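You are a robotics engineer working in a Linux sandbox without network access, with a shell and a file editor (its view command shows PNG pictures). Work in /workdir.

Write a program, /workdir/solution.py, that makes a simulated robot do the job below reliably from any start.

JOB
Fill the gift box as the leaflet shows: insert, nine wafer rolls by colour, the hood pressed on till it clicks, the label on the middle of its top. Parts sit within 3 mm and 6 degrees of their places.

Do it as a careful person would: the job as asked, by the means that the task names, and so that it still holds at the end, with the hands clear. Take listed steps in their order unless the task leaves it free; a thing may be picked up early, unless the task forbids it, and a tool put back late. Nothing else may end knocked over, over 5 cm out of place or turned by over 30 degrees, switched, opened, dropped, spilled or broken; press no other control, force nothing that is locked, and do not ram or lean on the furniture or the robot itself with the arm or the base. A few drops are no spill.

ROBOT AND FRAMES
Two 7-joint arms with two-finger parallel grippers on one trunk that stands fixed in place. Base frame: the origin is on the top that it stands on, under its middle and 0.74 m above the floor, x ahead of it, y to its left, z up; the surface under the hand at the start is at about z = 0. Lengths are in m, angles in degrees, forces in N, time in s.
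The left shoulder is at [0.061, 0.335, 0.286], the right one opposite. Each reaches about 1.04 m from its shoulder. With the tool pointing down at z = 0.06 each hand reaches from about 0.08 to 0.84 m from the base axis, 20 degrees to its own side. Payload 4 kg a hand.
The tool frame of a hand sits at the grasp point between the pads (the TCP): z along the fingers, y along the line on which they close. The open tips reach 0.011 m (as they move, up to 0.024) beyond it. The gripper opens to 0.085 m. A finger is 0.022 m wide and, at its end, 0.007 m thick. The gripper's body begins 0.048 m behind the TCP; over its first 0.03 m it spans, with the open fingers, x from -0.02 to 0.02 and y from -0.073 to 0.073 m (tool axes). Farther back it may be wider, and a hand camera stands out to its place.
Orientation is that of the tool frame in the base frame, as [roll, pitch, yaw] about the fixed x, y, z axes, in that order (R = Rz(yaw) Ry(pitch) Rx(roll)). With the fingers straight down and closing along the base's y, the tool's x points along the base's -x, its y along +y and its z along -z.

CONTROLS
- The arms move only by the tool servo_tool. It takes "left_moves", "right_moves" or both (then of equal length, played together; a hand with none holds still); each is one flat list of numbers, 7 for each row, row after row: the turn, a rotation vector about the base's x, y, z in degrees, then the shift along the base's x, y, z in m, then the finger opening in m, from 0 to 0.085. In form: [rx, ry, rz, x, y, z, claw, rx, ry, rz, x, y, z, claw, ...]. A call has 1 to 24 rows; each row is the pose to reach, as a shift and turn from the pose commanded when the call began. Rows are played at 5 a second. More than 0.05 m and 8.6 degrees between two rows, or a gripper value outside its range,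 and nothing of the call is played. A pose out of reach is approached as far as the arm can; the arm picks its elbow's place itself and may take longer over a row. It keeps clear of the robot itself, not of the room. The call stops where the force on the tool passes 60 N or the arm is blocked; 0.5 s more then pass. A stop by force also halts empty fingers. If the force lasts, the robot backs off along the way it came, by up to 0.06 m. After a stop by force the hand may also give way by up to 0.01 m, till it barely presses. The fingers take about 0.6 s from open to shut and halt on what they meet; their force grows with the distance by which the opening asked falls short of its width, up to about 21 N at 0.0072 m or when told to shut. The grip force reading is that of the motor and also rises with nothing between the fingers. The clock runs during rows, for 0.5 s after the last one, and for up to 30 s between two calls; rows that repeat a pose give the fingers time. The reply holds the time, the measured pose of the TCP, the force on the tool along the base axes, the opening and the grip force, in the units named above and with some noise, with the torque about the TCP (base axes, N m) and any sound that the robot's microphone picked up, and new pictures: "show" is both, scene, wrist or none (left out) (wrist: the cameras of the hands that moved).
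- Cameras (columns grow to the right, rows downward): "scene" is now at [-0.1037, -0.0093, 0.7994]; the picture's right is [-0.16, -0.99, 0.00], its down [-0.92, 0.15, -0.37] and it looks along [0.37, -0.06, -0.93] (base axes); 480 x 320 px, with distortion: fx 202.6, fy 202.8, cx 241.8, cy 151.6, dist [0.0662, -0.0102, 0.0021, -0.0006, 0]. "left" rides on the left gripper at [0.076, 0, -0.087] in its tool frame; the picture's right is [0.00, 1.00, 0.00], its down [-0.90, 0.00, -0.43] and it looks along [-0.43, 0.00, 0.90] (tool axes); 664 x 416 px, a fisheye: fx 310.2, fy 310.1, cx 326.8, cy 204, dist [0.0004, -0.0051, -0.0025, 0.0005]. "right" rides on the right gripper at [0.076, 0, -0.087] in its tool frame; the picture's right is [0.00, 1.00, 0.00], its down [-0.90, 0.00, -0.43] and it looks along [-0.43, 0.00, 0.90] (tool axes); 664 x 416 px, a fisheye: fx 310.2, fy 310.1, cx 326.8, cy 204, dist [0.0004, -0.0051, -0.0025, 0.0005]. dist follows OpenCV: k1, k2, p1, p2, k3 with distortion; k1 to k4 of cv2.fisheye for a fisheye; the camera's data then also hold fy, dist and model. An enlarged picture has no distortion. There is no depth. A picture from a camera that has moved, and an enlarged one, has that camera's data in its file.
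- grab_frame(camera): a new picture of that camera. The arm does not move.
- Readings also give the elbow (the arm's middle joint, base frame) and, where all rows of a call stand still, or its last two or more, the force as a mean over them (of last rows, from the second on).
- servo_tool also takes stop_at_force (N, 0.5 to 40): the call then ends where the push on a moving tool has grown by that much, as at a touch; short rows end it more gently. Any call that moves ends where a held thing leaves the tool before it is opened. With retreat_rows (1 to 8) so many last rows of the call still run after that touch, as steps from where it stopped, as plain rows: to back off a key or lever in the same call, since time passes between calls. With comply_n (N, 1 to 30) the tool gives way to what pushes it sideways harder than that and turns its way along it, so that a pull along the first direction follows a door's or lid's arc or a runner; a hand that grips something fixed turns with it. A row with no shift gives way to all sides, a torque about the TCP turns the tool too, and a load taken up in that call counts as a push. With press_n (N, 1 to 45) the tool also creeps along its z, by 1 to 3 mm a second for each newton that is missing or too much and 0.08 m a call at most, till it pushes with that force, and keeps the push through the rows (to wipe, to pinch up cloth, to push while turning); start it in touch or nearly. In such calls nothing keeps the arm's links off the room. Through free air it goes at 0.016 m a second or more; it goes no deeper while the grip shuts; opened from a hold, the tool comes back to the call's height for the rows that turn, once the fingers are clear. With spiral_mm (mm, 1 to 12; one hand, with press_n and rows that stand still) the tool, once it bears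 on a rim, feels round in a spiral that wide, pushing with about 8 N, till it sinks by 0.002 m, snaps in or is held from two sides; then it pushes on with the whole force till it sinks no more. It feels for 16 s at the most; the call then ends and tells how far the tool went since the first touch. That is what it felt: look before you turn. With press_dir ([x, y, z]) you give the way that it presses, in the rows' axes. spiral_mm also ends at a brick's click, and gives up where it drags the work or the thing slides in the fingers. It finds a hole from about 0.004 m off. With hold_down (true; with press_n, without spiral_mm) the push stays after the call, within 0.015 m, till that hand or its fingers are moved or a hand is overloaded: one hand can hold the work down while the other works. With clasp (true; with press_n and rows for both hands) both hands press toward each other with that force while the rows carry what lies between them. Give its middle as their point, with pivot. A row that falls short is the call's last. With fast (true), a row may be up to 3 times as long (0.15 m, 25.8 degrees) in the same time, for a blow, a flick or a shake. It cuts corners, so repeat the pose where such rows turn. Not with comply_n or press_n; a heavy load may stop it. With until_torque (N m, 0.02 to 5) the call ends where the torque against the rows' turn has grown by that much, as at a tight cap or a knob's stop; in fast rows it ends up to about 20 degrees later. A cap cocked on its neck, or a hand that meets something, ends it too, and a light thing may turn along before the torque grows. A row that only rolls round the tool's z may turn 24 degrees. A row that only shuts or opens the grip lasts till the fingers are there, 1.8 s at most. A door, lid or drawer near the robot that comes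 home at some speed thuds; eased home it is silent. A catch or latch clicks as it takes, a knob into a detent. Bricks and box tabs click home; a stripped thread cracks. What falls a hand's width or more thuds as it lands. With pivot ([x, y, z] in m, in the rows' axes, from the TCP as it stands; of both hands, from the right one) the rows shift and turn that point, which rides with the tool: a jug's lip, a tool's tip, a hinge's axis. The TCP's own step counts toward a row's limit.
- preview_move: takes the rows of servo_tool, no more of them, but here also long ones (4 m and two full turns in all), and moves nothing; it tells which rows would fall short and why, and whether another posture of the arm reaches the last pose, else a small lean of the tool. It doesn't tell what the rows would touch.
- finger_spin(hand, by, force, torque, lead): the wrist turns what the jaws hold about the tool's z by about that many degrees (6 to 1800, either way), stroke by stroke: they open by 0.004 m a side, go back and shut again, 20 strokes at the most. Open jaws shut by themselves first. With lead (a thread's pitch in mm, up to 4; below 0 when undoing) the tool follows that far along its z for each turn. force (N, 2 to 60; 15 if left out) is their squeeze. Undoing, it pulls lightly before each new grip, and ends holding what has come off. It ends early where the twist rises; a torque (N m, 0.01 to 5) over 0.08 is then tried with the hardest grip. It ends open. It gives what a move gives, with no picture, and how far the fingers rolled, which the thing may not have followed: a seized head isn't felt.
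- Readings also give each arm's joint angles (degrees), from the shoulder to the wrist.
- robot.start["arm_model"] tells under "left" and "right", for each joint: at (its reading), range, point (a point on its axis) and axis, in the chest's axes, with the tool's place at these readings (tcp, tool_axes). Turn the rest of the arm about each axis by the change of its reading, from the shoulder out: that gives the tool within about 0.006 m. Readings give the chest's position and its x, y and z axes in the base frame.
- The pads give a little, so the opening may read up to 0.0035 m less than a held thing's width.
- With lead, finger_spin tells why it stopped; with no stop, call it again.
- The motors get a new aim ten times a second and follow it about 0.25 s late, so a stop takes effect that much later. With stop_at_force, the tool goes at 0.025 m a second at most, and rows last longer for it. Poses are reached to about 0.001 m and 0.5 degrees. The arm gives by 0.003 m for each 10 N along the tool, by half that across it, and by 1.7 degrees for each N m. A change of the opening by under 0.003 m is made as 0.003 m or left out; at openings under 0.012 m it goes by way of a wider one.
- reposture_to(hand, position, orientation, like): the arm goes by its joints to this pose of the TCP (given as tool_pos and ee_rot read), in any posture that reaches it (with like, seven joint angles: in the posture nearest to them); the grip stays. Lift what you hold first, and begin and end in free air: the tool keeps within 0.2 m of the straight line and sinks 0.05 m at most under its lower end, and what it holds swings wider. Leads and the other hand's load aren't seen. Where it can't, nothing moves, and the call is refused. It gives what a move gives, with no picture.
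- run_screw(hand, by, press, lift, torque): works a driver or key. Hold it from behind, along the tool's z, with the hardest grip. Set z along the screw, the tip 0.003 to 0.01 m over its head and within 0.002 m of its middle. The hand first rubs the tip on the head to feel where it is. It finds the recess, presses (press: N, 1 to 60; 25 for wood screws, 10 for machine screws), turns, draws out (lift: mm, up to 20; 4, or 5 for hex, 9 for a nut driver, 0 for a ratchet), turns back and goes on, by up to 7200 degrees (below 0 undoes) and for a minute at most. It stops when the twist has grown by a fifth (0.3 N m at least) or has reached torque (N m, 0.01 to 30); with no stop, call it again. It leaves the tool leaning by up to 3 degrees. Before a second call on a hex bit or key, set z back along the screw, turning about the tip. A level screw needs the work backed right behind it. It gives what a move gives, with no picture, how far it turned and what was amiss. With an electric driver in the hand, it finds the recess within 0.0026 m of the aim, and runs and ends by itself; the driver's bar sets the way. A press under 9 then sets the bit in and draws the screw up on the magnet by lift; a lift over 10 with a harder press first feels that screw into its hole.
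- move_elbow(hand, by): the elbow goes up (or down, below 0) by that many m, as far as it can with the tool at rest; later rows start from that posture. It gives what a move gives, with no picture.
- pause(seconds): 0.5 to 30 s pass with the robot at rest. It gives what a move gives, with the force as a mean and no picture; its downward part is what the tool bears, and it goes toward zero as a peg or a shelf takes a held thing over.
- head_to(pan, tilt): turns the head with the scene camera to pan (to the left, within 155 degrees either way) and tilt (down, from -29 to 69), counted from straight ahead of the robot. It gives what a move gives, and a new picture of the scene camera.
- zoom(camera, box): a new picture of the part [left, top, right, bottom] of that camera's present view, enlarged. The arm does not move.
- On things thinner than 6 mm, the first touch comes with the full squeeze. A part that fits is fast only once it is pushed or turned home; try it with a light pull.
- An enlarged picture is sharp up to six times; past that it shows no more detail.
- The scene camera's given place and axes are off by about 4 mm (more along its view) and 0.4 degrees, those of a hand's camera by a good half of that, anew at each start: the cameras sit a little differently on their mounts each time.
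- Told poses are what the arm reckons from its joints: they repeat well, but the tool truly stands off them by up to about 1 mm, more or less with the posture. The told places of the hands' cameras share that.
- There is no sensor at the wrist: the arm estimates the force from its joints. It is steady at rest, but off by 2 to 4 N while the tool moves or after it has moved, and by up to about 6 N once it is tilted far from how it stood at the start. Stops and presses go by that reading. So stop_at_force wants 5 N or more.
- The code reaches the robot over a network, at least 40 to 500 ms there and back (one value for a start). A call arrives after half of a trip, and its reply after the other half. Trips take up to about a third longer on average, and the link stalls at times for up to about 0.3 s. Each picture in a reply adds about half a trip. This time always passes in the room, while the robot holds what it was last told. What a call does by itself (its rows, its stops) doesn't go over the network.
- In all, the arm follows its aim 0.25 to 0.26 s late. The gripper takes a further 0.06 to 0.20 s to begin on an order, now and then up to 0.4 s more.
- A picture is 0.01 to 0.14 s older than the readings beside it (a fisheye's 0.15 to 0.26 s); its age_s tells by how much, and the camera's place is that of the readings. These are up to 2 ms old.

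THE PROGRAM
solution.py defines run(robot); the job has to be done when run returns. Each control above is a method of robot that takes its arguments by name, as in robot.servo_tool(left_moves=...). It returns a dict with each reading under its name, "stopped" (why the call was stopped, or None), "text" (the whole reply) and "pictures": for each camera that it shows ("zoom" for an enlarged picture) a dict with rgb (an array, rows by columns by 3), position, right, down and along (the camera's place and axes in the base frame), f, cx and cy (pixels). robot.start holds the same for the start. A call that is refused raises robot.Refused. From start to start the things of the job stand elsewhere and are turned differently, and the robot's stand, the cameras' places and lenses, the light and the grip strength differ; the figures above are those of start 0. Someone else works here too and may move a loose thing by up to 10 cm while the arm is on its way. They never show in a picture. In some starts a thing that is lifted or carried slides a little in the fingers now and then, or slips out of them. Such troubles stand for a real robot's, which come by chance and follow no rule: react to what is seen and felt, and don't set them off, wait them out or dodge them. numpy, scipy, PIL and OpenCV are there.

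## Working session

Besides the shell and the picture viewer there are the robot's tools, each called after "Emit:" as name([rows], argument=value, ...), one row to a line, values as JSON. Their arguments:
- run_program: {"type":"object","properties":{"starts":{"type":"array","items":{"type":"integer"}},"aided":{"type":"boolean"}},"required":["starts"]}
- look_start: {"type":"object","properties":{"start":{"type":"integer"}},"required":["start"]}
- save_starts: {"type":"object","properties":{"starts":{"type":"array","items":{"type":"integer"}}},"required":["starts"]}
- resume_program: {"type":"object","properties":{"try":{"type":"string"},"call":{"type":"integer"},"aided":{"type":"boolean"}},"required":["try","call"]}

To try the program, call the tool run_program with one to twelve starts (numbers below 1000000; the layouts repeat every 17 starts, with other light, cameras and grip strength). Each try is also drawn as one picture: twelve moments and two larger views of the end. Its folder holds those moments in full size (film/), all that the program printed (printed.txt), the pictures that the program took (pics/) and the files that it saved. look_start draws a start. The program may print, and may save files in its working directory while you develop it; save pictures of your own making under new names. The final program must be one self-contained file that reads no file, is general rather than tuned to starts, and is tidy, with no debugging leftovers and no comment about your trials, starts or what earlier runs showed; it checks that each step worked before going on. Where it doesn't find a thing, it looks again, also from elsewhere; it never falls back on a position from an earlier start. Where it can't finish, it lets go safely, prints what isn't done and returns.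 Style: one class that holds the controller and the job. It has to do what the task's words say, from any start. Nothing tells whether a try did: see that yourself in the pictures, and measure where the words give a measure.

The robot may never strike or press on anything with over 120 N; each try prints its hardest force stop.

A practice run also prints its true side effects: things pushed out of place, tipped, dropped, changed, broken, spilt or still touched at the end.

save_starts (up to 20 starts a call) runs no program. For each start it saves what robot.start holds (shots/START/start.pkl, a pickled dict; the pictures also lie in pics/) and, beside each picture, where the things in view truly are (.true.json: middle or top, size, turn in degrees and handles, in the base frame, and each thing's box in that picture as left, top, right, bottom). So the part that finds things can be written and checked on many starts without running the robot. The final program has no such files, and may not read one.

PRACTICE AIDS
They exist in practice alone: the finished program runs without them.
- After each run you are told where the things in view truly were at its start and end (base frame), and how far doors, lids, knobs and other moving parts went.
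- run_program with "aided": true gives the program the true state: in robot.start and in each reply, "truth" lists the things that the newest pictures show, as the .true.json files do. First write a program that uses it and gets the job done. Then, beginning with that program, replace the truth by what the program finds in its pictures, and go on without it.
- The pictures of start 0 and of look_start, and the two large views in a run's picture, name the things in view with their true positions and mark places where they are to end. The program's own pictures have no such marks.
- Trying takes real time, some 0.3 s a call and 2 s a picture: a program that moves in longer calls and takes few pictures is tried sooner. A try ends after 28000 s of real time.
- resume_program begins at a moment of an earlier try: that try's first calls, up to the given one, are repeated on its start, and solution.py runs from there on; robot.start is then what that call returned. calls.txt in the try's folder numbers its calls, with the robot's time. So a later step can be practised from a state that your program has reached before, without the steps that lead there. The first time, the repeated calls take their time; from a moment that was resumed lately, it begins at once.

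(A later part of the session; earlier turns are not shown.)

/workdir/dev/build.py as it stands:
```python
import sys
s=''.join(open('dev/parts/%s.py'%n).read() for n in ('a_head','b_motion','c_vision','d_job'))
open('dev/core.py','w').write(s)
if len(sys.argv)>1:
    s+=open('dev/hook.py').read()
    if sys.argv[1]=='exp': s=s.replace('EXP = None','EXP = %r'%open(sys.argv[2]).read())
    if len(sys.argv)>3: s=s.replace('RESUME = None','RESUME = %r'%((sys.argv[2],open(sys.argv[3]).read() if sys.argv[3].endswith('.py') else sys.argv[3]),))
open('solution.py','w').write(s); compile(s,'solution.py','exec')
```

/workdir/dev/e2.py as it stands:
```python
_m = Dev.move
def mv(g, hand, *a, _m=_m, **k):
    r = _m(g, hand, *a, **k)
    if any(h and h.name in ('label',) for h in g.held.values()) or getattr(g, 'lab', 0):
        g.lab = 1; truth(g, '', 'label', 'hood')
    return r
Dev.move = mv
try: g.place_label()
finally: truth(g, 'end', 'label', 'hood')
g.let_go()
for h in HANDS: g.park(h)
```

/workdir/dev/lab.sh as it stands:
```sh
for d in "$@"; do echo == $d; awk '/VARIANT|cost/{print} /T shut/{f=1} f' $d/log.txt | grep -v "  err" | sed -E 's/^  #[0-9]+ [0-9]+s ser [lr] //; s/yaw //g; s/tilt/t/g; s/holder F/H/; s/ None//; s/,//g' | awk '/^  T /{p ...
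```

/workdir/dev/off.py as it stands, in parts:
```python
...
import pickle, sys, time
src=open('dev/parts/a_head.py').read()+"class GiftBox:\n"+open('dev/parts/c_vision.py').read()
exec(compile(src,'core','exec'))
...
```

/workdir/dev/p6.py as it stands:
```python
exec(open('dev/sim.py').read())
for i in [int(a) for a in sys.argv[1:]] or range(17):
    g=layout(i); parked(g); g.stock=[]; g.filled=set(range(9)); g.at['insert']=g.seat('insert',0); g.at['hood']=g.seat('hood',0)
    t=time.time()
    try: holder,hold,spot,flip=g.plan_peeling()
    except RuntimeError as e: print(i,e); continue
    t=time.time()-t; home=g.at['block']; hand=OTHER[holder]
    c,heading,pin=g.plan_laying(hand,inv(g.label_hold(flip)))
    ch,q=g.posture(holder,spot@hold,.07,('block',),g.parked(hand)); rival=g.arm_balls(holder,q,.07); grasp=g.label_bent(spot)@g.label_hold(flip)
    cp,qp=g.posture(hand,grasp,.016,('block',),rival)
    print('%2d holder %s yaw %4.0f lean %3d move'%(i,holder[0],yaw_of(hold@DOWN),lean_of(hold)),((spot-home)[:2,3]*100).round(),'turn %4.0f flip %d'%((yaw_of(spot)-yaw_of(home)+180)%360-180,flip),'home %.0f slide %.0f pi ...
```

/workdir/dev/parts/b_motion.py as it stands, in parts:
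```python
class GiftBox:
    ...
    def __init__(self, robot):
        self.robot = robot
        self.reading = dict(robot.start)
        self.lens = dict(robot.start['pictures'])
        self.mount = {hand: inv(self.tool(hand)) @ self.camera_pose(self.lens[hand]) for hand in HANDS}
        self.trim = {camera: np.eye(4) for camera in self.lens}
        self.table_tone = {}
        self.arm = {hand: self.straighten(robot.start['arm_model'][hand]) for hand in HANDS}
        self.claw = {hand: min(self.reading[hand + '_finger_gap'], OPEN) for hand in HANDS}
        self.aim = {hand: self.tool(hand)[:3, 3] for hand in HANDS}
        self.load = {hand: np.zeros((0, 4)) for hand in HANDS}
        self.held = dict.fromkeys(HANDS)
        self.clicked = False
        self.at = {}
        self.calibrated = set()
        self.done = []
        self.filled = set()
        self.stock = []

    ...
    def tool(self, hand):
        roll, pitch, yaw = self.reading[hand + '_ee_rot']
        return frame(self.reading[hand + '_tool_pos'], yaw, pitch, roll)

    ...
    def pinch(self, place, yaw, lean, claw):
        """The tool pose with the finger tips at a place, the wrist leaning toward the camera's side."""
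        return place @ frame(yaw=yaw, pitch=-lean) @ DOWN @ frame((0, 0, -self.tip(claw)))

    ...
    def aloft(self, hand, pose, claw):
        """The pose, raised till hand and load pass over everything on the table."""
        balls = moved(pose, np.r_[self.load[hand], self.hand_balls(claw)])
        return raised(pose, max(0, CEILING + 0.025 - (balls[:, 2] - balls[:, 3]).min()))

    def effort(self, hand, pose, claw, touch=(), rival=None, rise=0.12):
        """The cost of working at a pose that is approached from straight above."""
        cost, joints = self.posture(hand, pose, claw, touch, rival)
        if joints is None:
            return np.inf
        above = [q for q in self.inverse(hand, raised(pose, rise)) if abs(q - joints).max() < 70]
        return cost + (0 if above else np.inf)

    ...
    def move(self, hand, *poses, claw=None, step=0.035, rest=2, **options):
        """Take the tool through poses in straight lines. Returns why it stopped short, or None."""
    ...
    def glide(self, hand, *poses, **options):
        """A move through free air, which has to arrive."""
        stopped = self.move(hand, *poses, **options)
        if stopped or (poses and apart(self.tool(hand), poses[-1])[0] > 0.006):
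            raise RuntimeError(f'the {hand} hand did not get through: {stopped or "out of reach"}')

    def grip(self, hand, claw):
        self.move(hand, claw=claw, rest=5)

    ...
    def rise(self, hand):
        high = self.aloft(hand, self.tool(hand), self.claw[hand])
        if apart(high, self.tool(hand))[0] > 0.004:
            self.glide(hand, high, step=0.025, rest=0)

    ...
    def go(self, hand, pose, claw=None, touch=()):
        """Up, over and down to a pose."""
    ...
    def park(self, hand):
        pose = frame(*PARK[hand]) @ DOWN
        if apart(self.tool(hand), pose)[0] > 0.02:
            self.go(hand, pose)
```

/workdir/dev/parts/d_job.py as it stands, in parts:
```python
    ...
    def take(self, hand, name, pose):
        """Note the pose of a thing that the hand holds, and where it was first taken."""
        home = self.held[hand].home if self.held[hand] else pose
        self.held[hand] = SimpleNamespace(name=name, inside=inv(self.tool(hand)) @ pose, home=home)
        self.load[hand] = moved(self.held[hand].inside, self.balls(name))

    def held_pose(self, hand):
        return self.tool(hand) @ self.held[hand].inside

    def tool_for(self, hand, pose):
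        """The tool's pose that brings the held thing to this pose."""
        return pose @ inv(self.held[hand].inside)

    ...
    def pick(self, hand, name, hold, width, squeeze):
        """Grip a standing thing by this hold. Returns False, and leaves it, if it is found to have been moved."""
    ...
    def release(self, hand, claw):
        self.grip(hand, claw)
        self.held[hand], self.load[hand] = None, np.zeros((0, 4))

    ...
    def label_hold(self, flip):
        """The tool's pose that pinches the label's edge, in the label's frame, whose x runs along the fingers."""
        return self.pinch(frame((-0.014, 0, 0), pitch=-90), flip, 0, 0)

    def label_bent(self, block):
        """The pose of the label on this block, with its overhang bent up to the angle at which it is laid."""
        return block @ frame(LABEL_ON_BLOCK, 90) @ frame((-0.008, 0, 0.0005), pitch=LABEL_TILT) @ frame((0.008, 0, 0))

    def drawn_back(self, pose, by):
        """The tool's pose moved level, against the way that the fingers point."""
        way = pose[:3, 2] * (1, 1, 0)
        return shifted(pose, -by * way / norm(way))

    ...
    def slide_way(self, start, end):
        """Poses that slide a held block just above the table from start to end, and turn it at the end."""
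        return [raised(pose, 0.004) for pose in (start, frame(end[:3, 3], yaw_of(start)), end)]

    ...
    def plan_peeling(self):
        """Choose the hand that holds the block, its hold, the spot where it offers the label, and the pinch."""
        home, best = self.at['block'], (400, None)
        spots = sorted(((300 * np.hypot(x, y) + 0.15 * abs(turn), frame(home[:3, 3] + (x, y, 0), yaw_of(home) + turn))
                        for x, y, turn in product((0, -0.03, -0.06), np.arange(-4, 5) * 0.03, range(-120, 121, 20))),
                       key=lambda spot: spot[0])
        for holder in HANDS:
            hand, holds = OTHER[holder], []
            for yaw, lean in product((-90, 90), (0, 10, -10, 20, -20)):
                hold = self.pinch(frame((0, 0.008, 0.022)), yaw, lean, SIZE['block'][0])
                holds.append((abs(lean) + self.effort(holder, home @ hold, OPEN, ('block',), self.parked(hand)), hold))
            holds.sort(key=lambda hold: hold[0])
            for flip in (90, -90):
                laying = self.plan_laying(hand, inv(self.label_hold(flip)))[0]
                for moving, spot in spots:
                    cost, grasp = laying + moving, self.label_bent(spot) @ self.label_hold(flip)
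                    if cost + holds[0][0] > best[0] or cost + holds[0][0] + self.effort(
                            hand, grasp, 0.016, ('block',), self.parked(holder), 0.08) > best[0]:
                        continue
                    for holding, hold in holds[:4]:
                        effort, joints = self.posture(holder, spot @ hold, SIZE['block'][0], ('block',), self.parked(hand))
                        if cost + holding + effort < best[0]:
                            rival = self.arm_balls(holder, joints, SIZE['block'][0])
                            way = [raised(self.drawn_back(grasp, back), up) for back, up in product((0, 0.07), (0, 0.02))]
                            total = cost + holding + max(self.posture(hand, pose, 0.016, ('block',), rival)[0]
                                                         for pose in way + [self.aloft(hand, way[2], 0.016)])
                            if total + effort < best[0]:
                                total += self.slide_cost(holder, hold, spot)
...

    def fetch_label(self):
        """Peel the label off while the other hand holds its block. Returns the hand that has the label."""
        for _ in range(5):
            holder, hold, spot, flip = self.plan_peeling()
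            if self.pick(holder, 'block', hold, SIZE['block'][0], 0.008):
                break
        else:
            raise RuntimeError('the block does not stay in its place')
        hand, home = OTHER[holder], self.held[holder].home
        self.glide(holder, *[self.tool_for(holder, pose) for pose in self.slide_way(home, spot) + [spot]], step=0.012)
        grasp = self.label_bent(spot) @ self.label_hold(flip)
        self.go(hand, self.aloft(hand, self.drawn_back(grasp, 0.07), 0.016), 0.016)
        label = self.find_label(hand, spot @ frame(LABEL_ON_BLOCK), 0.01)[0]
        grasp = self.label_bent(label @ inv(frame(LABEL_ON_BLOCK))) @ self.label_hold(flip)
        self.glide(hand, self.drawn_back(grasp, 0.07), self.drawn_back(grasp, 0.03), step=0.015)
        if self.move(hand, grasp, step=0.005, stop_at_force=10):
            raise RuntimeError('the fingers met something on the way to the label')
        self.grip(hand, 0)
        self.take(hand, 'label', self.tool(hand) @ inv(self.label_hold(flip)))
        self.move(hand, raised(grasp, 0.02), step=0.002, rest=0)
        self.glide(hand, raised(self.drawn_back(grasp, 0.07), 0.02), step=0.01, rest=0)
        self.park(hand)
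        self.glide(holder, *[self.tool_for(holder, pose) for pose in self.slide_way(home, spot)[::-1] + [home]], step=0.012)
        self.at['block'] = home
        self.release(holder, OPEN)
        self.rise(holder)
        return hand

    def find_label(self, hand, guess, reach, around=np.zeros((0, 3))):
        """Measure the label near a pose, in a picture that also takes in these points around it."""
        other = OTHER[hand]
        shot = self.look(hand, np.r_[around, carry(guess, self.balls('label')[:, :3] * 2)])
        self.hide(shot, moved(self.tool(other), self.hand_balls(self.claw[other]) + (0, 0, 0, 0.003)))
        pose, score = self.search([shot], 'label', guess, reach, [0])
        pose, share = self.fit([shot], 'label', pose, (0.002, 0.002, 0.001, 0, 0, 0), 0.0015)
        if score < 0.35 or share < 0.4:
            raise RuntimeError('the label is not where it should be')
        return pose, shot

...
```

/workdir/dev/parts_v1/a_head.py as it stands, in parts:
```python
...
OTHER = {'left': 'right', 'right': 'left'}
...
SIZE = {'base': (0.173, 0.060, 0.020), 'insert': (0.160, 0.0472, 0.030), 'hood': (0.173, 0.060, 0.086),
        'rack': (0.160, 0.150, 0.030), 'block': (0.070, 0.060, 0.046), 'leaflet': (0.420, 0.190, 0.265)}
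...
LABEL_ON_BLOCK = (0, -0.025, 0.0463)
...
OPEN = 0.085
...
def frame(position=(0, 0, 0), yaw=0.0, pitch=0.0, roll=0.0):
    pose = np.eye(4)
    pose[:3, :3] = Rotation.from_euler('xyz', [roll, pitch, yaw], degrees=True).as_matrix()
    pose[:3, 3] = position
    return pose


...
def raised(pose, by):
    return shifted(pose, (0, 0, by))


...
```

Emit:
run_program(starts=[247,264,298,315], aided=true)

```text
start 247: the program ran to its end; ended at 78 s after 44 calls; force stops 0; side effects: gift label is still touched; picture: runs/025_start247/film.png
truly, at the start (base frame, m): gift box base middle [0.311, -0.085, 0.01], turned -28.0 degrees; holed insert middle [0.245, 0.183, 0.015], turned 78.0 degrees; pink wafer roll middle [0.265, -0.268, 0.048], turned -90.0 degrees; pink wafer roll middle [0.265, -0.32, 0.048], turned -90.0 degrees; pink wafer roll middle [0.265, -0.372, 0.048], turned -90.0 degrees; pink wafer roll middle [0.315, -0.268, 0.048], turned -90.0 degrees; chocolate wafer roll middle [0.315, -0.32, 0.048], turned -90.0 degrees; chocolate wafer roll middle [0.315, -0.372, 0.048], turned -90.0 degrees; green wafer roll middle [0.365, -0.268, 0.048], turned -90.0 degrees; green wafer roll middle [0.365, -0.32, 0.048], turned -90.0 degrees; green wafer roll middle [0.365, -0.372, 0.048], turned -90.0 degrees; gift label middle [0.448, 0.015, 0.046], turned -100.0 degrees; clear hood middle [0.35, 0.142, 0.043], turned -99.0 degrees; label block middle [0.474, 0.011, 0.023], turned -100.0 degrees; leaflet middle [0.644, -0.022, 0.133], turned -90.0 degrees; roll rack middle [0.315, -0.32, 0.015], turned -90.0 degrees
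truly, at the end (base frame, m): gift box base middle [0.311, -0.085, 0.01], turned -28.0 degrees; holed insert middle [0.245, 0.183, 0.015], turned 78.0 degrees; pink wafer roll middle [0.265, -0.268, 0.048], turned -90.0 degrees; pink wafer roll middle [0.265, -0.32, 0.048], turned -90.0 degrees; pink wafer roll middle [0.265, -0.372, 0.048], turned -90.0 degrees; pink wafer roll middle [0.315, -0.268, 0.048], turned -90.0 degrees; chocolate wafer roll middle [0.315, -0.32, 0.048], turned -90.0 degrees; chocolate wafer roll middle [0.315, -0.372, 0.048], turned -90.0 degrees; green wafer roll middle [0.365, -0.268, 0.048], turned -90.0 degrees; green wafer roll middle [0.365, -0.32, 0.048], turned -90.0 degrees; green wafer roll middle [0.365, -0.372, 0.048], turned -90.0 degrees; gift label middle [0.474, -0.015, 0.066], turned 4.0 degrees; clear hood middle [0.35, 0.142, 0.043], turned -99.0 degrees; label block middle [0.473, -0.001, 0.034], turned 4.0 degrees; leaflet middle [0.644, -0.022, 0.133], turned -90.0 degrees; roll rack middle [0.315, -0.32, 0.015], turned -90.0 degrees

start 264: the program ran to its end; ended at 82 s after 44 calls; force stops 0; side effects: gift label is still touched; picture: runs/025_start264/film.png
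truly, at the start (base frame, m): gift box base middle [0.311, -0.084, 0.01], turned -28.0 degrees; holed insert middle [0.245, 0.183, 0.015], turned 78.0 degrees; pink wafer roll middle [0.265, -0.268, 0.048], turned -90.0 degrees; pink wafer roll middle [0.265, -0.32, 0.048], turned -90.0 degrees; pink wafer roll middle [0.265, -0.372, 0.048], turned -90.0 degrees; pink wafer roll middle [0.315, -0.268, 0.048], turned -90.0 degrees; chocolate wafer roll middle [0.315, -0.32, 0.048], turned -90.0 degrees; chocolate wafer roll middle [0.315, -0.372, 0.048], turned -90.0 degrees; green wafer roll middle [0.365, -0.268, 0.048], turned -90.0 degrees; green wafer roll middle [0.365, -0.32, 0.048], turned -90.0 degrees; green wafer roll middle [0.365, -0.372, 0.048], turned -90.0 degrees; gift label middle [0.448, 0.015, 0.046], turned -99.0 degrees; clear hood middle [0.35, 0.142, 0.043], turned -99.0 degrees; leaflet middle [0.644, -0.021, 0.133], turned -90.0 degrees; label block middle [0.474, 0.011, 0.023], turned -99.0 degrees; roll rack middle [0.315, -0.32, 0.015], turned -90.0 degrees
truly, at the end (base frame, m): gift box base middle [0.311, -0.084, 0.01], turned -28.0 degrees; holed insert middle [0.245, 0.183, 0.015], turned 78.0 degrees; pink wafer roll middle [0.265, -0.268, 0.048], turned -90.0 degrees; pink wafer roll middle [0.265, -0.32, 0.048], turned -90.0 degrees; pink wafer roll middle [0.265, -0.372, 0.048], turned -90.0 degrees; pink wafer roll middle [0.315, -0.268, 0.048], turned -90.0 degrees; chocolate wafer roll middle [0.315, -0.32, 0.048], turned -90.0 degrees; chocolate wafer roll middle [0.315, -0.372, 0.048], turned -90.0 degrees; green wafer roll middle [0.365, -0.268, 0.048], turned -90.0 degrees; green wafer roll middle [0.365, -0.32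, 0.048], turned -90.0 degrees; green wafer roll middle [0.365, -0.372, 0.048], turned -90.0 degrees; gift label middle [0.479, -0.015, 0.069], turned -11.0 degrees; clear hood middle [0.35, 0.142, 0.043], turned -99.0 degrees; label block middle [0.475, 0.003, 0.039], turned -11.0 degrees; leaflet middle [0.644, -0.021, 0.133], turned -90.0 degrees; roll rack middle [0.315, -0.32, 0.015], turned -90.0 degrees

start 298: the program ran to its end; ended at 80 s after 41 calls; force stops 0; side effects: gift label block is still touched; gift label is still touched; picture: runs/025_start298/film.png
truly, at the start (base frame, m): gift box base middle [0.311, -0.084, 0.01], turned -28.0 degrees; holed insert middle [0.245, 0.183, 0.015], turned 78.0 degrees; pink wafer roll middle [0.265, -0.268, 0.048], turned -90.0 degrees; pink wafer roll middle [0.265, -0.32, 0.048], turned -90.0 degrees; pink wafer roll middle [0.265, -0.372, 0.048], turned -90.0 degrees; pink wafer roll middle [0.315, -0.268, 0.048], turned -90.0 degrees; chocolate wafer roll middle [0.315, -0.32, 0.048], turned -90.0 degrees; chocolate wafer roll middle [0.315, -0.372, 0.048], turned -90.0 degrees; green wafer roll middle [0.365, -0.268, 0.048], turned -90.0 degrees; green wafer roll middle [0.365, -0.32, 0.048], turned -90.0 degrees; green wafer roll middle [0.365, -0.372, 0.048], turned -90.0 degrees; gift label middle [0.448, 0.015, 0.046], turned -99.0 degrees; clear hood middle [0.35, 0.142, 0.043], turned -99.0 degrees; leaflet middle [0.644, -0.021, 0.133], turned -90.0 degrees; label block middle [0.474, 0.011, 0.023], turned -99.0 degrees; roll rack middle [0.315, -0.32, 0.015], turned -90.0 degrees
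truly, at the end (base frame, m): gift box base middle [0.311, -0.084, 0.01], turned -28.0 degrees; holed insert middle [0.245, 0.183, 0.015], turned 78.0 degrees; pink wafer roll middle [0.265, -0.268, 0.048], turned -90.0 degrees; pink wafer roll middle [0.265, -0.32, 0.048], turned -90.0 degrees; pink wafer roll middle [0.265, -0.372, 0.048], turned -90.0 degrees; pink wafer roll middle [0.315, -0.268, 0.048], turned -90.0 degrees; chocolate wafer roll middle [0.315, -0.32, 0.048], turned -90.0 degrees; chocolate wafer roll middle [0.315, -0.372, 0.048], turned -90.0 degrees; green wafer roll middle [0.365, -0.268, 0.048], turned -90.0 degrees; green wafer roll middle [0.365, -0.32, 0.048], turned -90.0 degrees; green wafer roll middle [0.365, -0.372, 0.048], turned -90.0 degrees; gift label middle [0.475, -0.013, 0.061], turned 3.0 degrees; clear hood middle [0.35, 0.142, 0.043], turned -99.0 degrees; label block middle [0.472, 0.012, 0.023], turned 6.0 degrees; leaflet middle [0.644, -0.021, 0.133], turned -90.0 degrees; roll rack middle [0.315, -0.32, 0.015], turned -90.0 degrees

start 315: the program ran to its end; ended at 77 s after 44 calls; force stops 0; side effects: gift label is still touched; picture: runs/025_start315/film.png
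truly, at the start (base frame, m): gift box base middle [0.311, -0.084, 0.01], turned -28.0 degrees; holed insert middle [0.245, 0.183, 0.015], turned 78.0 degrees; pink wafer roll middle [0.265, -0.268, 0.048], turned -90.0 degrees; pink wafer roll middle [0.265, -0.32, 0.048], turned -90.0 degrees; pink wafer roll middle [0.265, -0.372, 0.048], turned -90.0 degrees; pink wafer roll middle [0.315, -0.268, 0.048], turned -90.0 degrees; chocolate wafer roll middle [0.315, -0.32, 0.048], turned -90.0 degrees; chocolate wafer roll middle [0.315, -0.372, 0.048], turned -90.0 degrees; green wafer roll middle [0.365, -0.268, 0.048], turned -90.0 degrees; green wafer roll middle [0.365, -0.32, 0.048], turned -90.0 degrees; green wafer roll middle [0.365, -0.372, 0.048], turned -90.0 degrees; gift label middle [0.448, 0.015, 0.046], turned -99.0 degrees; clear hood middle [0.35, 0.142, 0.043], turned -99.0 degrees; label block middle [0.474, 0.011, 0.023], turned -99.0 degrees; leaflet middle [0.644, -0.021, 0.133], turned -90.0 degrees; roll rack middle [0.315, -0.32, 0.015], turned -90.0 degrees
truly, at the end (base frame, m): gift box base middle [0.311, -0.084, 0.01], turned -28.0 degrees; holed insert middle [0.245, 0.183, 0.015], turned 78.0 degrees; pink wafer roll middle [0.265, -0.268, 0.048], turned -90.0 degrees; pink wafer roll middle [0.265, -0.32, 0.048], turned -90.0 degrees; pink wafer roll middle [0.265, -0.372, 0.048], turned -90.0 degrees; pink wafer roll middle [0.315, -0.268, 0.048], turned -90.0 degrees; chocolate wafer roll middle [0.315, -0.32, 0.048], turned -90.0 degrees; chocolate wafer roll middle [0.315, -0.372, 0.048], turned -90.0 degrees; green wafer roll middle [0.365, -0.268, 0.048], turned -90.0 degrees; green wafer roll middle [0.365, -0.32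, 0.048], turned -90.0 degrees; green wafer roll middle [0.365, -0.372, 0.048], turned -90.0 degrees; gift label middle [0.475, -0.014, 0.065], turned 5.0 degrees; clear hood middle [0.35, 0.142, 0.043], turned -99.0 degrees; label block middle [0.474, -0.001, 0.034], turned 5.0 degrees; leaflet middle [0.644, -0.021, 0.133], turned -90.0 degrees; roll rack middle [0.315, -0.32, 0.015], turned -90.0 degrees
```

```bash
cd /workdir; bash dev/lab.sh runs/025_start* | sed -E 's/H \[[^]]*\] \[[^]]*\]//' | cut -c1-180
```

```text
== runs/025_start247
 VARIANT ('deep' 0 0.0065 0) T shut label [474 -13 49] 5.0 t 1 z [44 53] | block [472 12 23] 5.0 t 1 z [0 46]
 [477.6 -43.3 56.3] F [1.5 -0.7 -0.9] g 0.4 30.6 TQ [-0.16 0.1 0.41]  T deep 1 label [474 -13 51] 5.0 t 2 z [46 55] | block [473 11 24] 5.0 t 2 z [0 48]
 [477.4 -43.1 58.3] F [0.6 0.2 0.0] g 0.4 30.8 TQ [-0.29 -0.02 0.46]  T deep 2 label [474 -13 52] 5.0 t 4 z [48 56] | block [473 11 25] 5.0 t 4 z [0 50]
 [477.6 -43.2 59.8] F [0.9 0.1 -0.5] g 0.4 30.4 TQ [-0.15 0.1 0.54]  T deep 3 label [474 -13 54] 5.0 t 6 z [49 58] | block [472 10 26] 5.0 t 6 z [0 51]
 [477.4 -42.9 62.1] F [2.6 -0.5 -0.2] g 0.4 31.0 TQ [-0.26 0.14 0.58]  T deep 4 label [474 -13 55] 4.0 t 8 z [50 60] | block [473 9 27] 4.0 t 8 z [0 53]
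 [477.6 -43.1 64.0] F [1.1 0.5 -0.6] g 0.4 30.2 TQ [-0.26 -0.02 0.39]  T deep 5 label [474 -13 56] 4.0 t 10 z [51 62] | block [473 8 28] 4.0 t 10 z [0 55]
 [477.3 -43.3 66.1] F [2.3 0.2 0.3] g 0.4 30.6 TQ [-0.33 0.19 0.6]  T deep 6 label [474 -14 58] 4.0 t 12 z [52 65] | block [473 7 29] 4.0 t 12 z [0 58]
 [477.0 -42.9 77.7] F [2.0 0.5 0.3] g 0.4 31.0 TQ [-0.31 0.09 0.67]  T lift label [474 -15 66] 4.0 t 26 z [56 76] | block [473 -1 34] 4.0 t 26 z [0 68]
== runs/025_start264
 VARIANT ('rolled' 20 0.014 0) T shut label [480 -17 53] -10.0 t 28 z [41 64] | block [483 17 41] -10.0 t 28 z [0 82]
 [478.0 -50.0 58.7] F [0.9 -3.7 5.9] g 0.4 31.7 TQ [-0.29 -0.33 0.4]  T rolled 1 label [480 -17 52] -10.0 t 28 z [41 64] | block [483 17 41] -10.0 t 28 z [0 82]
 [478.2 -49.8 59.1] F [1.4 -1.2 3.0] g 0.4 31.7 TQ [-0.36 -0.34 0.08]  T rolled 2 label [480 -16 53] -10.0 t 27 z [42 63] | block [483 17 41] -10.0 t 27 z [0 81]
 [479.2 -50.2 63.4] F [1.1 0.2 3.8] g 0.4 31.4 TQ [-0.37 -0.24 0.28]  T rolled 3 label [480 -16 54] -11.0 t 17 z [46 62] | block [480 14 35] -11.0 t 17 z [0 70]
 [479.3 -49.5 65.2] F [1.9 -2.3 1.4] g 0.4 31.7 TQ [-0.22 -0.27 0.27]  T rolled 4 label [480 -15 56] -11.0 t 15 z [48 64] | block [478 11 31] -11.0 t 15 z [0 63]
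 [479.2 -49.5 67.1] F [1.9 -1.3 0.4] g 0.4 31.4 TQ [-0.13 -0.2 0.31]  T rolled 5 label [480 -15 57] -11.0 t 15 z [49 66] | block [478 10 32] -11.0 t 15 z [0 65]
 [479.1 -49.7 69.1] F [2.6 -3.4 2.0] g 0.4 32.1 TQ [-0.25 -0.3 0.34]  T rolled 6 label [479 -15 59] -11.0 t 15 z [51 68] | block [478 9 33] -11.0 t 15 z [0 67]
 [479.7 -49.6 81.5] F [1.2 -1.6 1.4] g 0.4 31.9 TQ [-0.4 -0.12 0.33]  T lift label [479 -15 69] -11.0 t 24 z [58 80] | block [475 3 39] -11.0 t 24 z [0 78]
== runs/025_start298
 VARIANT ('roll' 0 0.014 1) T shut label [475 -13 48] 6.0 t 0 z [44 53] | block [473 12 23] 6.0 t 0 z [0 46]
 [479.0 -49.9 57.6] F [3.1 -3.1 1.2] g 0.8 31.1 TQ [-0.3 0.03 0.54]  T roll 1 label [475 -13 49] 5.0 t 1 z [44 53] | block [472 12 23] 6.0 t 1 z [0 46]
 [478.9 -50.2 58.0] F [2.8 -3.6 -0.4] g 0.4 30.6 TQ [0.02 0.16 0.25]  T roll 2 label [475 -13 49] 5.0 t 4 z [44 54] | block [472 12 23] 6.0 t 0 z [0 46]
 [479.1 -50.2 58.4] F [2.0 -3.0 0.2] g 0.4 30.8 TQ [-0.27 0.06 0.06]  T roll 3 label [476 -13 49] 3.0 t 8 z [44 55] | block [472 12 23] 6.0 t 0 z [0 46]
 [479.0 -50.2 59.0] F [4.0 -3.4 1.3] g 0.4 30.9 TQ [-0.38 0.25 0.39]  T roll 4 label [475 -13 50] 3.0 t 8 z [44 56] | block [472 12 23] 6.0 t 0 z [0 46]
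 [478.4 -50.3 59.5] F [2.9 -3.2 1.2] g 0.4 30.6 TQ [-0.2 0.08 0.36]  T roll 5 label [475 -13 50] 2.0 t 13 z [44 56] | block [472 12 23] 6.0 t 0 z [0 46]
 [478.6 -50.3 59.7] F [3.1 -3.2 0.3] g 0.4 30.2 TQ [-0.16 0.06 0.32]  T roll 6 label [476 -13 51] 2.0 t 17 z [44 59] | block [472 12 23] 6.0 t 0 z [0 46]
 [478.3 -50.5 71.3] F [1.7 -2.0 0.0] g 0.4 30.7 TQ [-0.27 0.14 0.13]  T lift label [475 -13 61] 3.0 t 13 z [54 68] | block [472 12 23] 6.0 t 0 z [0 46]
== runs/025_start315
 VARIANT ('deep' 0 0.009 0) T shut label [474 -13 49] 5.0 t 1 z [44 53] | block [472 13 23] 5.0 t 1 z [0 46]
 [477.6 -44.3 57.7] F [-0.5 -3.3 -1.6] g 0.3 27.0 TQ [0.36 -0.02 -0.01]  T deep 1 label [475 -13 51] 5.0 t 2 z [46 55] | block [473 12 24] 5.0 t 2 z [0 48]
 [477.8 -44.4 59.4] F [-0.3 -2.6 -1.9] g 0.3 26.2 TQ [0.47 0.0 -0.05]  T deep 2 label [475 -13 52] 5.0 t 4 z [48 57] | block [473 11 25] 5.0 t 4 z [0 50]
 [477.7 -44.7 61.6] F [0.2 -3.2 -2.1] g 0.3 26.3 TQ [0.57 -0.05 0.04]  T deep 3 label [475 -13 54] 5.0 t 6 z [49 59] | block [473 10 26] 5.0 t 6 z [0 52]
 [477.6 -44.5 63.6] F [-0.3 -2.9 -2.4] g 0.3 26.6 TQ [0.55 0.02 0.01]  T deep 4 label [475 -13 55] 5.0 t 8 z [50 61] | block [473 9 27] 5.0 t 8 z [0 54]
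 [477.9 -44.4 65.0] F [-0.4 -3.7 -0.7] g 0.3 26.8 TQ [0.34 -0.07 0.13]  T deep 5 label [475 -13 56] 5.0 t 9 z [51 62] | block [473 9 28] 5.0 t 9 z [0 55]
 [477.8 -44.5 66.7] F [-0.1 -3.4 -0.6] g 0.3 26.2 TQ [0.21 -0.02 0.15]  T deep 6 label [475 -13 58] 5.0 t 12 z [52 64] | block [473 8 28] 5.0 t 12 z [0 57]
 [477.5 -44.2 78.3] F [0.9 -2.9 -0.6] g 0.3 26.8 TQ [0.27 0.0 0.18]  T lift label [475 -14 66] 5.0 t 26 z [55 76] | block [474 -1 34] 5.0 t 26 z [0 68]
```

```bash
cd /workdir
python - <<'E'
p='dev/parts/d_job.py'; s=open(p).read()
old=s[s.index("    def fetch_label(self):"):s.index("    def find_label(")]
new='''    def slide_block(self, hand, way):
        """Slide the held block along a way, and set it on the table."""
        self.glide(hand, *[self.tool_for(hand, pose) for pose in way + [raised(way[-1], -0.004)]], step=0.012)

    def peel(self, hand, grasp):
        """Rock the pinched label till it comes off its liner, which a straight pull does not achieve."""
        for angle in (10, -10, 16, -16):
            self.move(hand, raised(grasp @ frame(yaw=angle), 0.0002 * abs(angle)), step=0.001, rest=3)
            self.move(hand, raised(grasp, 0.001), step=0.001)
            if not self.move(hand, raised(grasp, 0.016), step=0.002, stop_at_force=6):
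                return
        raise RuntimeError('the label does not come off')

    def fetch_label(self):
        """Peel the label off while the other hand holds its block. Returns the hand that has the label."""
        for _ in range(5):
            holder, hold, spot, flip = self.plan_peeling()
            if self.pick(holder, 'block', hold, SIZE['block'][0], 0.008):
                break
        else:
            raise RuntimeError('the block does not stay in its place')
        hand, home = OTHER[holder], self.homes['block']
        self.slide_block(holder, self.slide_way(self.held_pose(holder), spot))
        grasp = self.label_bent(spot) @ self.label_hold(flip)
        self.go(hand, self.aloft(hand, self.drawn_back(grasp, 0.07), 0.016), 0.016)
        label = self.find_label(hand, spot @ frame(LABEL_ON_BLOCK), 0.01)[0]
        grasp = self.label_bent(label @ inv(frame(LABEL_ON_BLOCK))) @ self.label_hold(flip)
        self.glide(hand, self.drawn_back(grasp, 0.07), self.drawn_back(grasp, 0.03), step=0.015)
        if self.move(hand, grasp, step=0.005, stop_at_force=10):
            raise RuntimeError('the fingers met something on the way to the label')
        self.grip(hand, 0)
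        self.peel(hand, grasp)
        self.take(hand, 'label', self.tool(hand) @ inv(self.label_hold(flip)))
        self.glide(hand, raised(self.drawn_back(grasp, 0.07), 0.02), step=0.01, rest=0)
        self.park(hand)
        self.slide_block(holder, self.slide_way(home, spot)[::-1])
        self.at['block'] = home
        self.release(holder, OPEN)
        self.rise(holder)
        return hand

'''
s=s.replace(old,new)
s=s.replace('''        home = self.held[hand].home if self.held[hand] else pose
        self.held[hand] = SimpleNamespace(name=name, inside=inv(self.tool(hand)) @ pose, home=home)''','''        home = self.held[hand].home if self.held[hand] else pose
        self.homes.setdefault(name, home)
        self.held[hand] = SimpleNamespace(name=name, inside=inv(self.tool(hand)) @ pose, home=home)''')
s=s.replace("hold = self.pinch(frame((0, 0.008, 0.022)), yaw, lean, SIZE['block'][0])","hold = self.pinch(frame((0, back, 0.02)), yaw, lean, SIZE['block'][0])")
s=s.replace("for yaw, lean in product((-90, 90), (0, 10, -10, 20, -20)):","for yaw, lean, back in product((-90, 90), (0, 10, -10, 20, -20), (-0.006, 0.006)):")
s=s.replace("holds.append((abs(lean) + self.effort(","holds.append((abs(lean) + 1000 * max(back, 0) + self.effort(")
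s=s.replace("holds[:4]","holds[:8]")
open(p,'w').write(s)
p='dev/parts/a_head.py'; s=open(p).read()
s=s.replace("        self.at = {}\n","        self.at = {}\n        self.homes = {}\n"); open(p,'w').write(s)
E
sed -i '1i g.homes = {}' dev/e2.py
python dev/build.py && sed -i 's/yaw %4.0f lean %3d move/yaw %4.0f lean %3d back %.0f move/; s/lean_of(hold)),/lean_of(hold),1000*carry(hold,(0,0,g.tip(.07)))[1]),/' dev/p6.py && python dev/p6.py | cut -c1-160; python dev/build.py dev /workdir/runs/019_start9/s269_place_label.pkl dev/e2.py
```

```text
 0 holder r yaw   90 lean   0 back -6 move [0. 0.] turn  -60 flip 90 home 16 slide 25 pinch 24 [-23.  66.   0. 135.  89. -69. 112.] lay 59 head 120 4s
 1 holder l yaw  -90 lean   0 back -6 move [0. 0.] turn  100 flip -90 home 16 slide 23 pinch 28 [  -6.   64.    0.  102.  -69.   75. -104.] lay 23 head 90 4s
 2 holder r yaw  -90 lean   0 back 6 move [0. 0.] turn -100 flip 90 home 16 slide 23 pinch 18 [-18.  67.   0. 137.  86. -70. 116.] lay 23 head 270 2s
 3 holder r yaw  -90 lean   0 back 6 move [0. 6.] turn -120 flip 90 home 17 slide 24 pinch 16 [-15.  63.   0. 120. -62.  69. -87.] lay 86 head 315 5s
 4 holder r yaw  -90 lean   0 back -6 move [0. 0.] turn -100 flip 90 home 16 slide 23 pinch 23 [ -5.  63.   0. 122.  88. -70.  96.] lay 23 head 90 6s
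 5 holder r yaw   90 lean   0 back -6 move [0. 3.] turn  -60 flip 90 home 18 slide 26 pinch 23 [-41.  67.   0. 136. -83.  65. -66.] lay 60 head 60 8s
 6 holder r yaw   90 lean   0 back -6 move [0. 0.] turn  -80 flip 90 home 16 slide 28 pinch 23 [-15.  64.   0. 130. -82.  67. -75.] lay 68 head 300 4s
 7 holder l yaw   90 lean   0 back -6 move [-3. -3.] turn  100 flip -90 home 25 slide 46 pinch 27 [-12.  64.   0. 129. -77.  66. -76.] lay 68 head 240 3s
 8 holder l yaw  -90 lean   0 back -6 move [0. 0.] turn   80 flip -90 home 23 slide 31 pinch 24 [  3.  63.   0. 124.  79. -71.  97.] lay 26 head 90 3s
 9 holder r yaw   90 lean   0 back -6 move [0. 0.] turn  -60 flip 90 home 16 slide 23 pinch 23 [ -2.  65.   0. 132.  66. -76. 107.] lay 23 head 270 10s
10 holder r yaw   90 lean -10 back -6 move [0. 9.] turn  -80 flip -90 home 30 slide 35 pinch 16 [-24.  63.   0. 120. -71.  69.  93.] lay 44 head 75 9s
11 holder r yaw   90 lean   0 back -6 move [0. 0.] turn  -60 flip 90 home 16 slide 24 pinch 24 [-17.  67.   0. 136.  84. -71. 114.] lay 45 head 105 4s
12 holder l yaw  -90 lean   0 back -6 move [0. 0.] turn  100 flip 90 home 16 slide 23 pinch 30 [ 21.  63.   0. 120.  65. -71. -87.] lay 47 head 105 5s
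13 holder r yaw   90 lean   0 back -6 move [0. 0.] turn -100 flip 90 home 16 slide 28 pinch 32 [-23.  63.   0. 123. -69.  67. -83.] lay 31 head 90 4s
14 holder r yaw   90 lean   0 back 6 move [ 0. 12.] turn  -60 flip 90 home 39 slide 35 pinch 17 [-32.  66.   0. 135.  86. -70. 113.] lay 23 head 270 11s
15 holder r yaw   90 lean   0 back -6 move [0. 0.] turn  -80 flip -90 home 17 slide 38 pinch 23 [-20.  64.   0. 130. -84.  68. 105.] lay 26 head 90 8s
16 holder r yaw  -90 lean   0 back -6 move [0. 0.] turn  -60 flip 90 home 16 slide 23 pinch 24 [ -4.  63.   0. 115. -82.  70. -92.] lay 42 head 75 10s
```

Emit:
resume_program(try="019_start9", call=269, aided=true)

```text
start 9: the program ran to its end; ended at 579 s after 34 calls; force stops 0; side effects: gift label block is still touched; picture: runs/026_start9/film.png
truly, at the start (base frame, m): gift box base middle [0.311, -0.084, 0.01], turned -28.0 degrees; holed insert middle [0.245, 0.183, 0.015], turned 78.0 degrees; pink wafer roll middle [0.265, -0.268, 0.048], turned -90.0 degrees; pink wafer roll middle [0.265, -0.32, 0.048], turned -90.0 degrees; pink wafer roll middle [0.265, -0.372, 0.048], turned -90.0 degrees; pink wafer roll middle [0.315, -0.268, 0.048], turned -90.0 degrees; chocolate wafer roll middle [0.315, -0.32, 0.048], turned -90.0 degrees; chocolate wafer roll middle [0.315, -0.372, 0.048], turned -90.0 degrees; green wafer roll middle [0.365, -0.268, 0.048], turned -90.0 degrees; green wafer roll middle [0.365, -0.32, 0.048], turned -90.0 degrees; green wafer roll middle [0.365, -0.372, 0.048], turned -90.0 degrees; gift label middle [0.448, 0.015, 0.046], turned -99.0 degrees; clear hood middle [0.35, 0.142, 0.043], turned -99.0 degrees; leaflet middle [0.644, -0.021, 0.133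], turned -90.0 degrees; label block middle [0.474, 0.011, 0.023], turned -99.0 degrees; roll rack middle [0.315, -0.32, 0.015], turned -90.0 degrees
truly, at the end (base frame, m): gift box base middle [0.312, -0.085, 0.01], turned -28.0 degrees; holed insert middle [0.312, -0.085, 0.019], turned 152.0 degrees; pink wafer roll middle [0.262, -0.045, 0.047], turned -43.0 degrees; pink wafer roll middle [0.32, -0.103, 0.047], turned -57.0 degrees; pink wafer roll middle [0.292, -0.089, 0.047], turned -43.0 degrees; pink wafer roll middle [0.375, -0.105, 0.047], turned -73.0 degrees; chocolate wafer roll middle [0.29, -0.059, 0.047], turned -43.0 degrees; chocolate wafer roll middle [0.346, -0.089, 0.047], turned -43.0 degrees; green wafer roll middle [0.319, -0.074, 0.047], turned -48.0 degrees; green wafer roll middle [0.349, -0.118, 0.047], turned -45.0 degrees; green wafer roll middle [0.264, -0.073, 0.047], turned -43.0 degrees; gift label middle [0.438, 0.095, 0.068], turned -157.0 degrees; clear hood middle [0.312, -0.085, 0.053], turned -28.0 degrees; label block middle [0.45, 0.068, 0.05], turned -157.0 degrees; leaflet middle [0.644, -0.021, 0.133], turned -90.0 degrees; tea towel middle [0.274, 0.47, 0.023], its own corners [[0.336, 0.571, 0.034], [0.222, 0.553, 0.001], [0.267, 0.422, 0.058], [0.37, 0.406, 0.005]], 26% lying open
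ution.py", line 1284, in fetch_label
    self.glide(hand, raised(self.drawn_back(grasp, 0.07), 0.02), step=0.01, rest=0)
    ~~~~~~~~~~^^^^^^^^^^^^^^^^^^^^^^^^^^^^^^^^^^^^^^^^^^^^^^^^^^^^^^^^^^^^^^^^^^^^^
  File "solution.py", line 345, in glide
    raise RuntimeError(f'the {hand} hand did not get through: {stopped or "out of reach"}')
RuntimeError: the left hand did not get through: out of reach
```

```bash
cd /workdir; d=$(ls -d runs/*_start9 | tail -1); cut -c1-210 $d/log.txt | grep -v "  err" | sed 's/yaw //g; s/tilt/t/g; s/,//g; s/ |  hood \[312 -85 53\] -28.0 t 0 z \[10 96\]//' | awk '/fit label/{f=1} f' | head -100
```

```text
  z288 fit label 0.75 [459.9 41.4 46.4|0.0 0.0 -159.0] d [1.1 -0.4 0.1|0.0 0.0 -0.0] 
  #289 555s ser l [436.5 103.1 57.1] [-109.8 0.2 -158.8] F [0.2 -0.8 2.4] g 16.1 0.0   
  #290 557s ser l [446.7 75.1 57.3] [-109.8 0.2 -158.8] F [-1.1 -0.5 2.6] g 16.1 0.0 {'stop_at_force': 10}  
  #291 559s ser l [446.7 75.2 57.2] [-110.0 -0.2 -158.8] F [-1.0 -0.4 2.1] g 0.4 13.7   
  #292 561s ser l [446.3 75.2 58.4] [-110.6 9.0 -162.5] F [-2.7 1.1 0.6] g 3.3 16.4   
  #293 563s ser l [446.8 75.3 58.0] [-109.8 0.4 -159.3] F [-1.7 0.5 1.8] g 0.9 13.9   
  #294 564s ser l [447.1 74.5 61.7] [-109.9 0.4 -159.2] F [-1.0 0.0 1.8] g 0.4 14.1 {'stop_at_force': 6} STOP stopped in row 4 (left hand): the force on the tool changed by as much as was asked; the comma
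  #295 566s ser l [447.0 75.6 59.7] [-110.0 -9.1 -155.7] F [0.2 -0.5 4.7] g 3.3 16.4   
  #296 568s ser l [447.2 75.2 58.9] [-109.6 -0.2 -158.5] F [-0.1 -0.2 6.4] g 0.4 13.7   
  #297 570s ser l [447.7 76.1 64.4] [-110.6 0.0 -158.8] F [0.0 1.2 0.8] g 0.4 13.6 {'stop_at_force': 6} STOP stopped in row 7 (left hand): the force on the tool changed by as much as was asked; the comman
  #298 572s ser l [446.3 75.6 61.1] [-110.3 14.8 -164.4] F [3.3 2.2 6.2] g 4.8 18.4   
  #299 573s ser l [446.7 75.5 60.8] [-109.7 0.4 -159.5] F [1.4 1.7 4.7] g 0.9 13.8   
  #300 576s ser l [446.9 75.8 67.8] [-110.7 0.1 -158.7] F [2.1 3.2 -2.2] g 0.4 13.6 {'stop_at_force': 6}  
  #301 578s ser l [421.4 133.6 77.9] [-109.7 -0.2 -159.6] F [6.4 -10.7 -4.5] g 0.4 13.7   
  T  label [438 95 68] -157.0 t 12 z [63 73] | block [450 68 50] -157.0 t 12 z [21 79]
! fetch_label: the left hand did not get through: out of reach
! place_label: the left hand did not get through: out of reach
  T end label [438 95 68] -157.0 t 12 z [63 73] | block [450 68 50] -157.0 t 12 z [21 79]
Traceback (most recent call last):
  File "solution.py" line 1485 in run
    exec(RESUME[1] globals() {'g': g})
    ~~~~^^^^^^^^^^^^^^^^^^^^^^^^^^^^^^^^
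  File "<string>" line 9 in <module>
  File "solution.py" line 1463 in f
    try: r = getattr(GiftBox name)(s *a **k)
             ~~~~~~~~~~~~~~~~~~~~~~^^^^^^^^^^^^
  File "solution.py" line 1310 in place_label
    hand = self.fetch_label()
  File "solution.py" line 1463 in f
    try: r = getattr(GiftBox name)(s *a **k)
             ~~~~~~~~~~~~~~~~~~~~~~^^^^^^^^^^^^
  File "solution.py" line 1284 in fetch_label
    self.glide(hand raised(self.drawn_back(grasp 0.07) 0.02) step=0.01 rest=0)
    ~~~~~~~~~~^^^^^^^^^^^^^^^^^^^^^^^^^^^^^^^^^^^^^^^^^^^^^^^^^^^^^^^^^^^^^^^^^^^^^
  File "solution.py" line 345 in glide
    raise RuntimeError(f'the {hand} hand did not get through: {stopped or "out of reach"}')
RuntimeError: the left hand did not get through: out of reach
```

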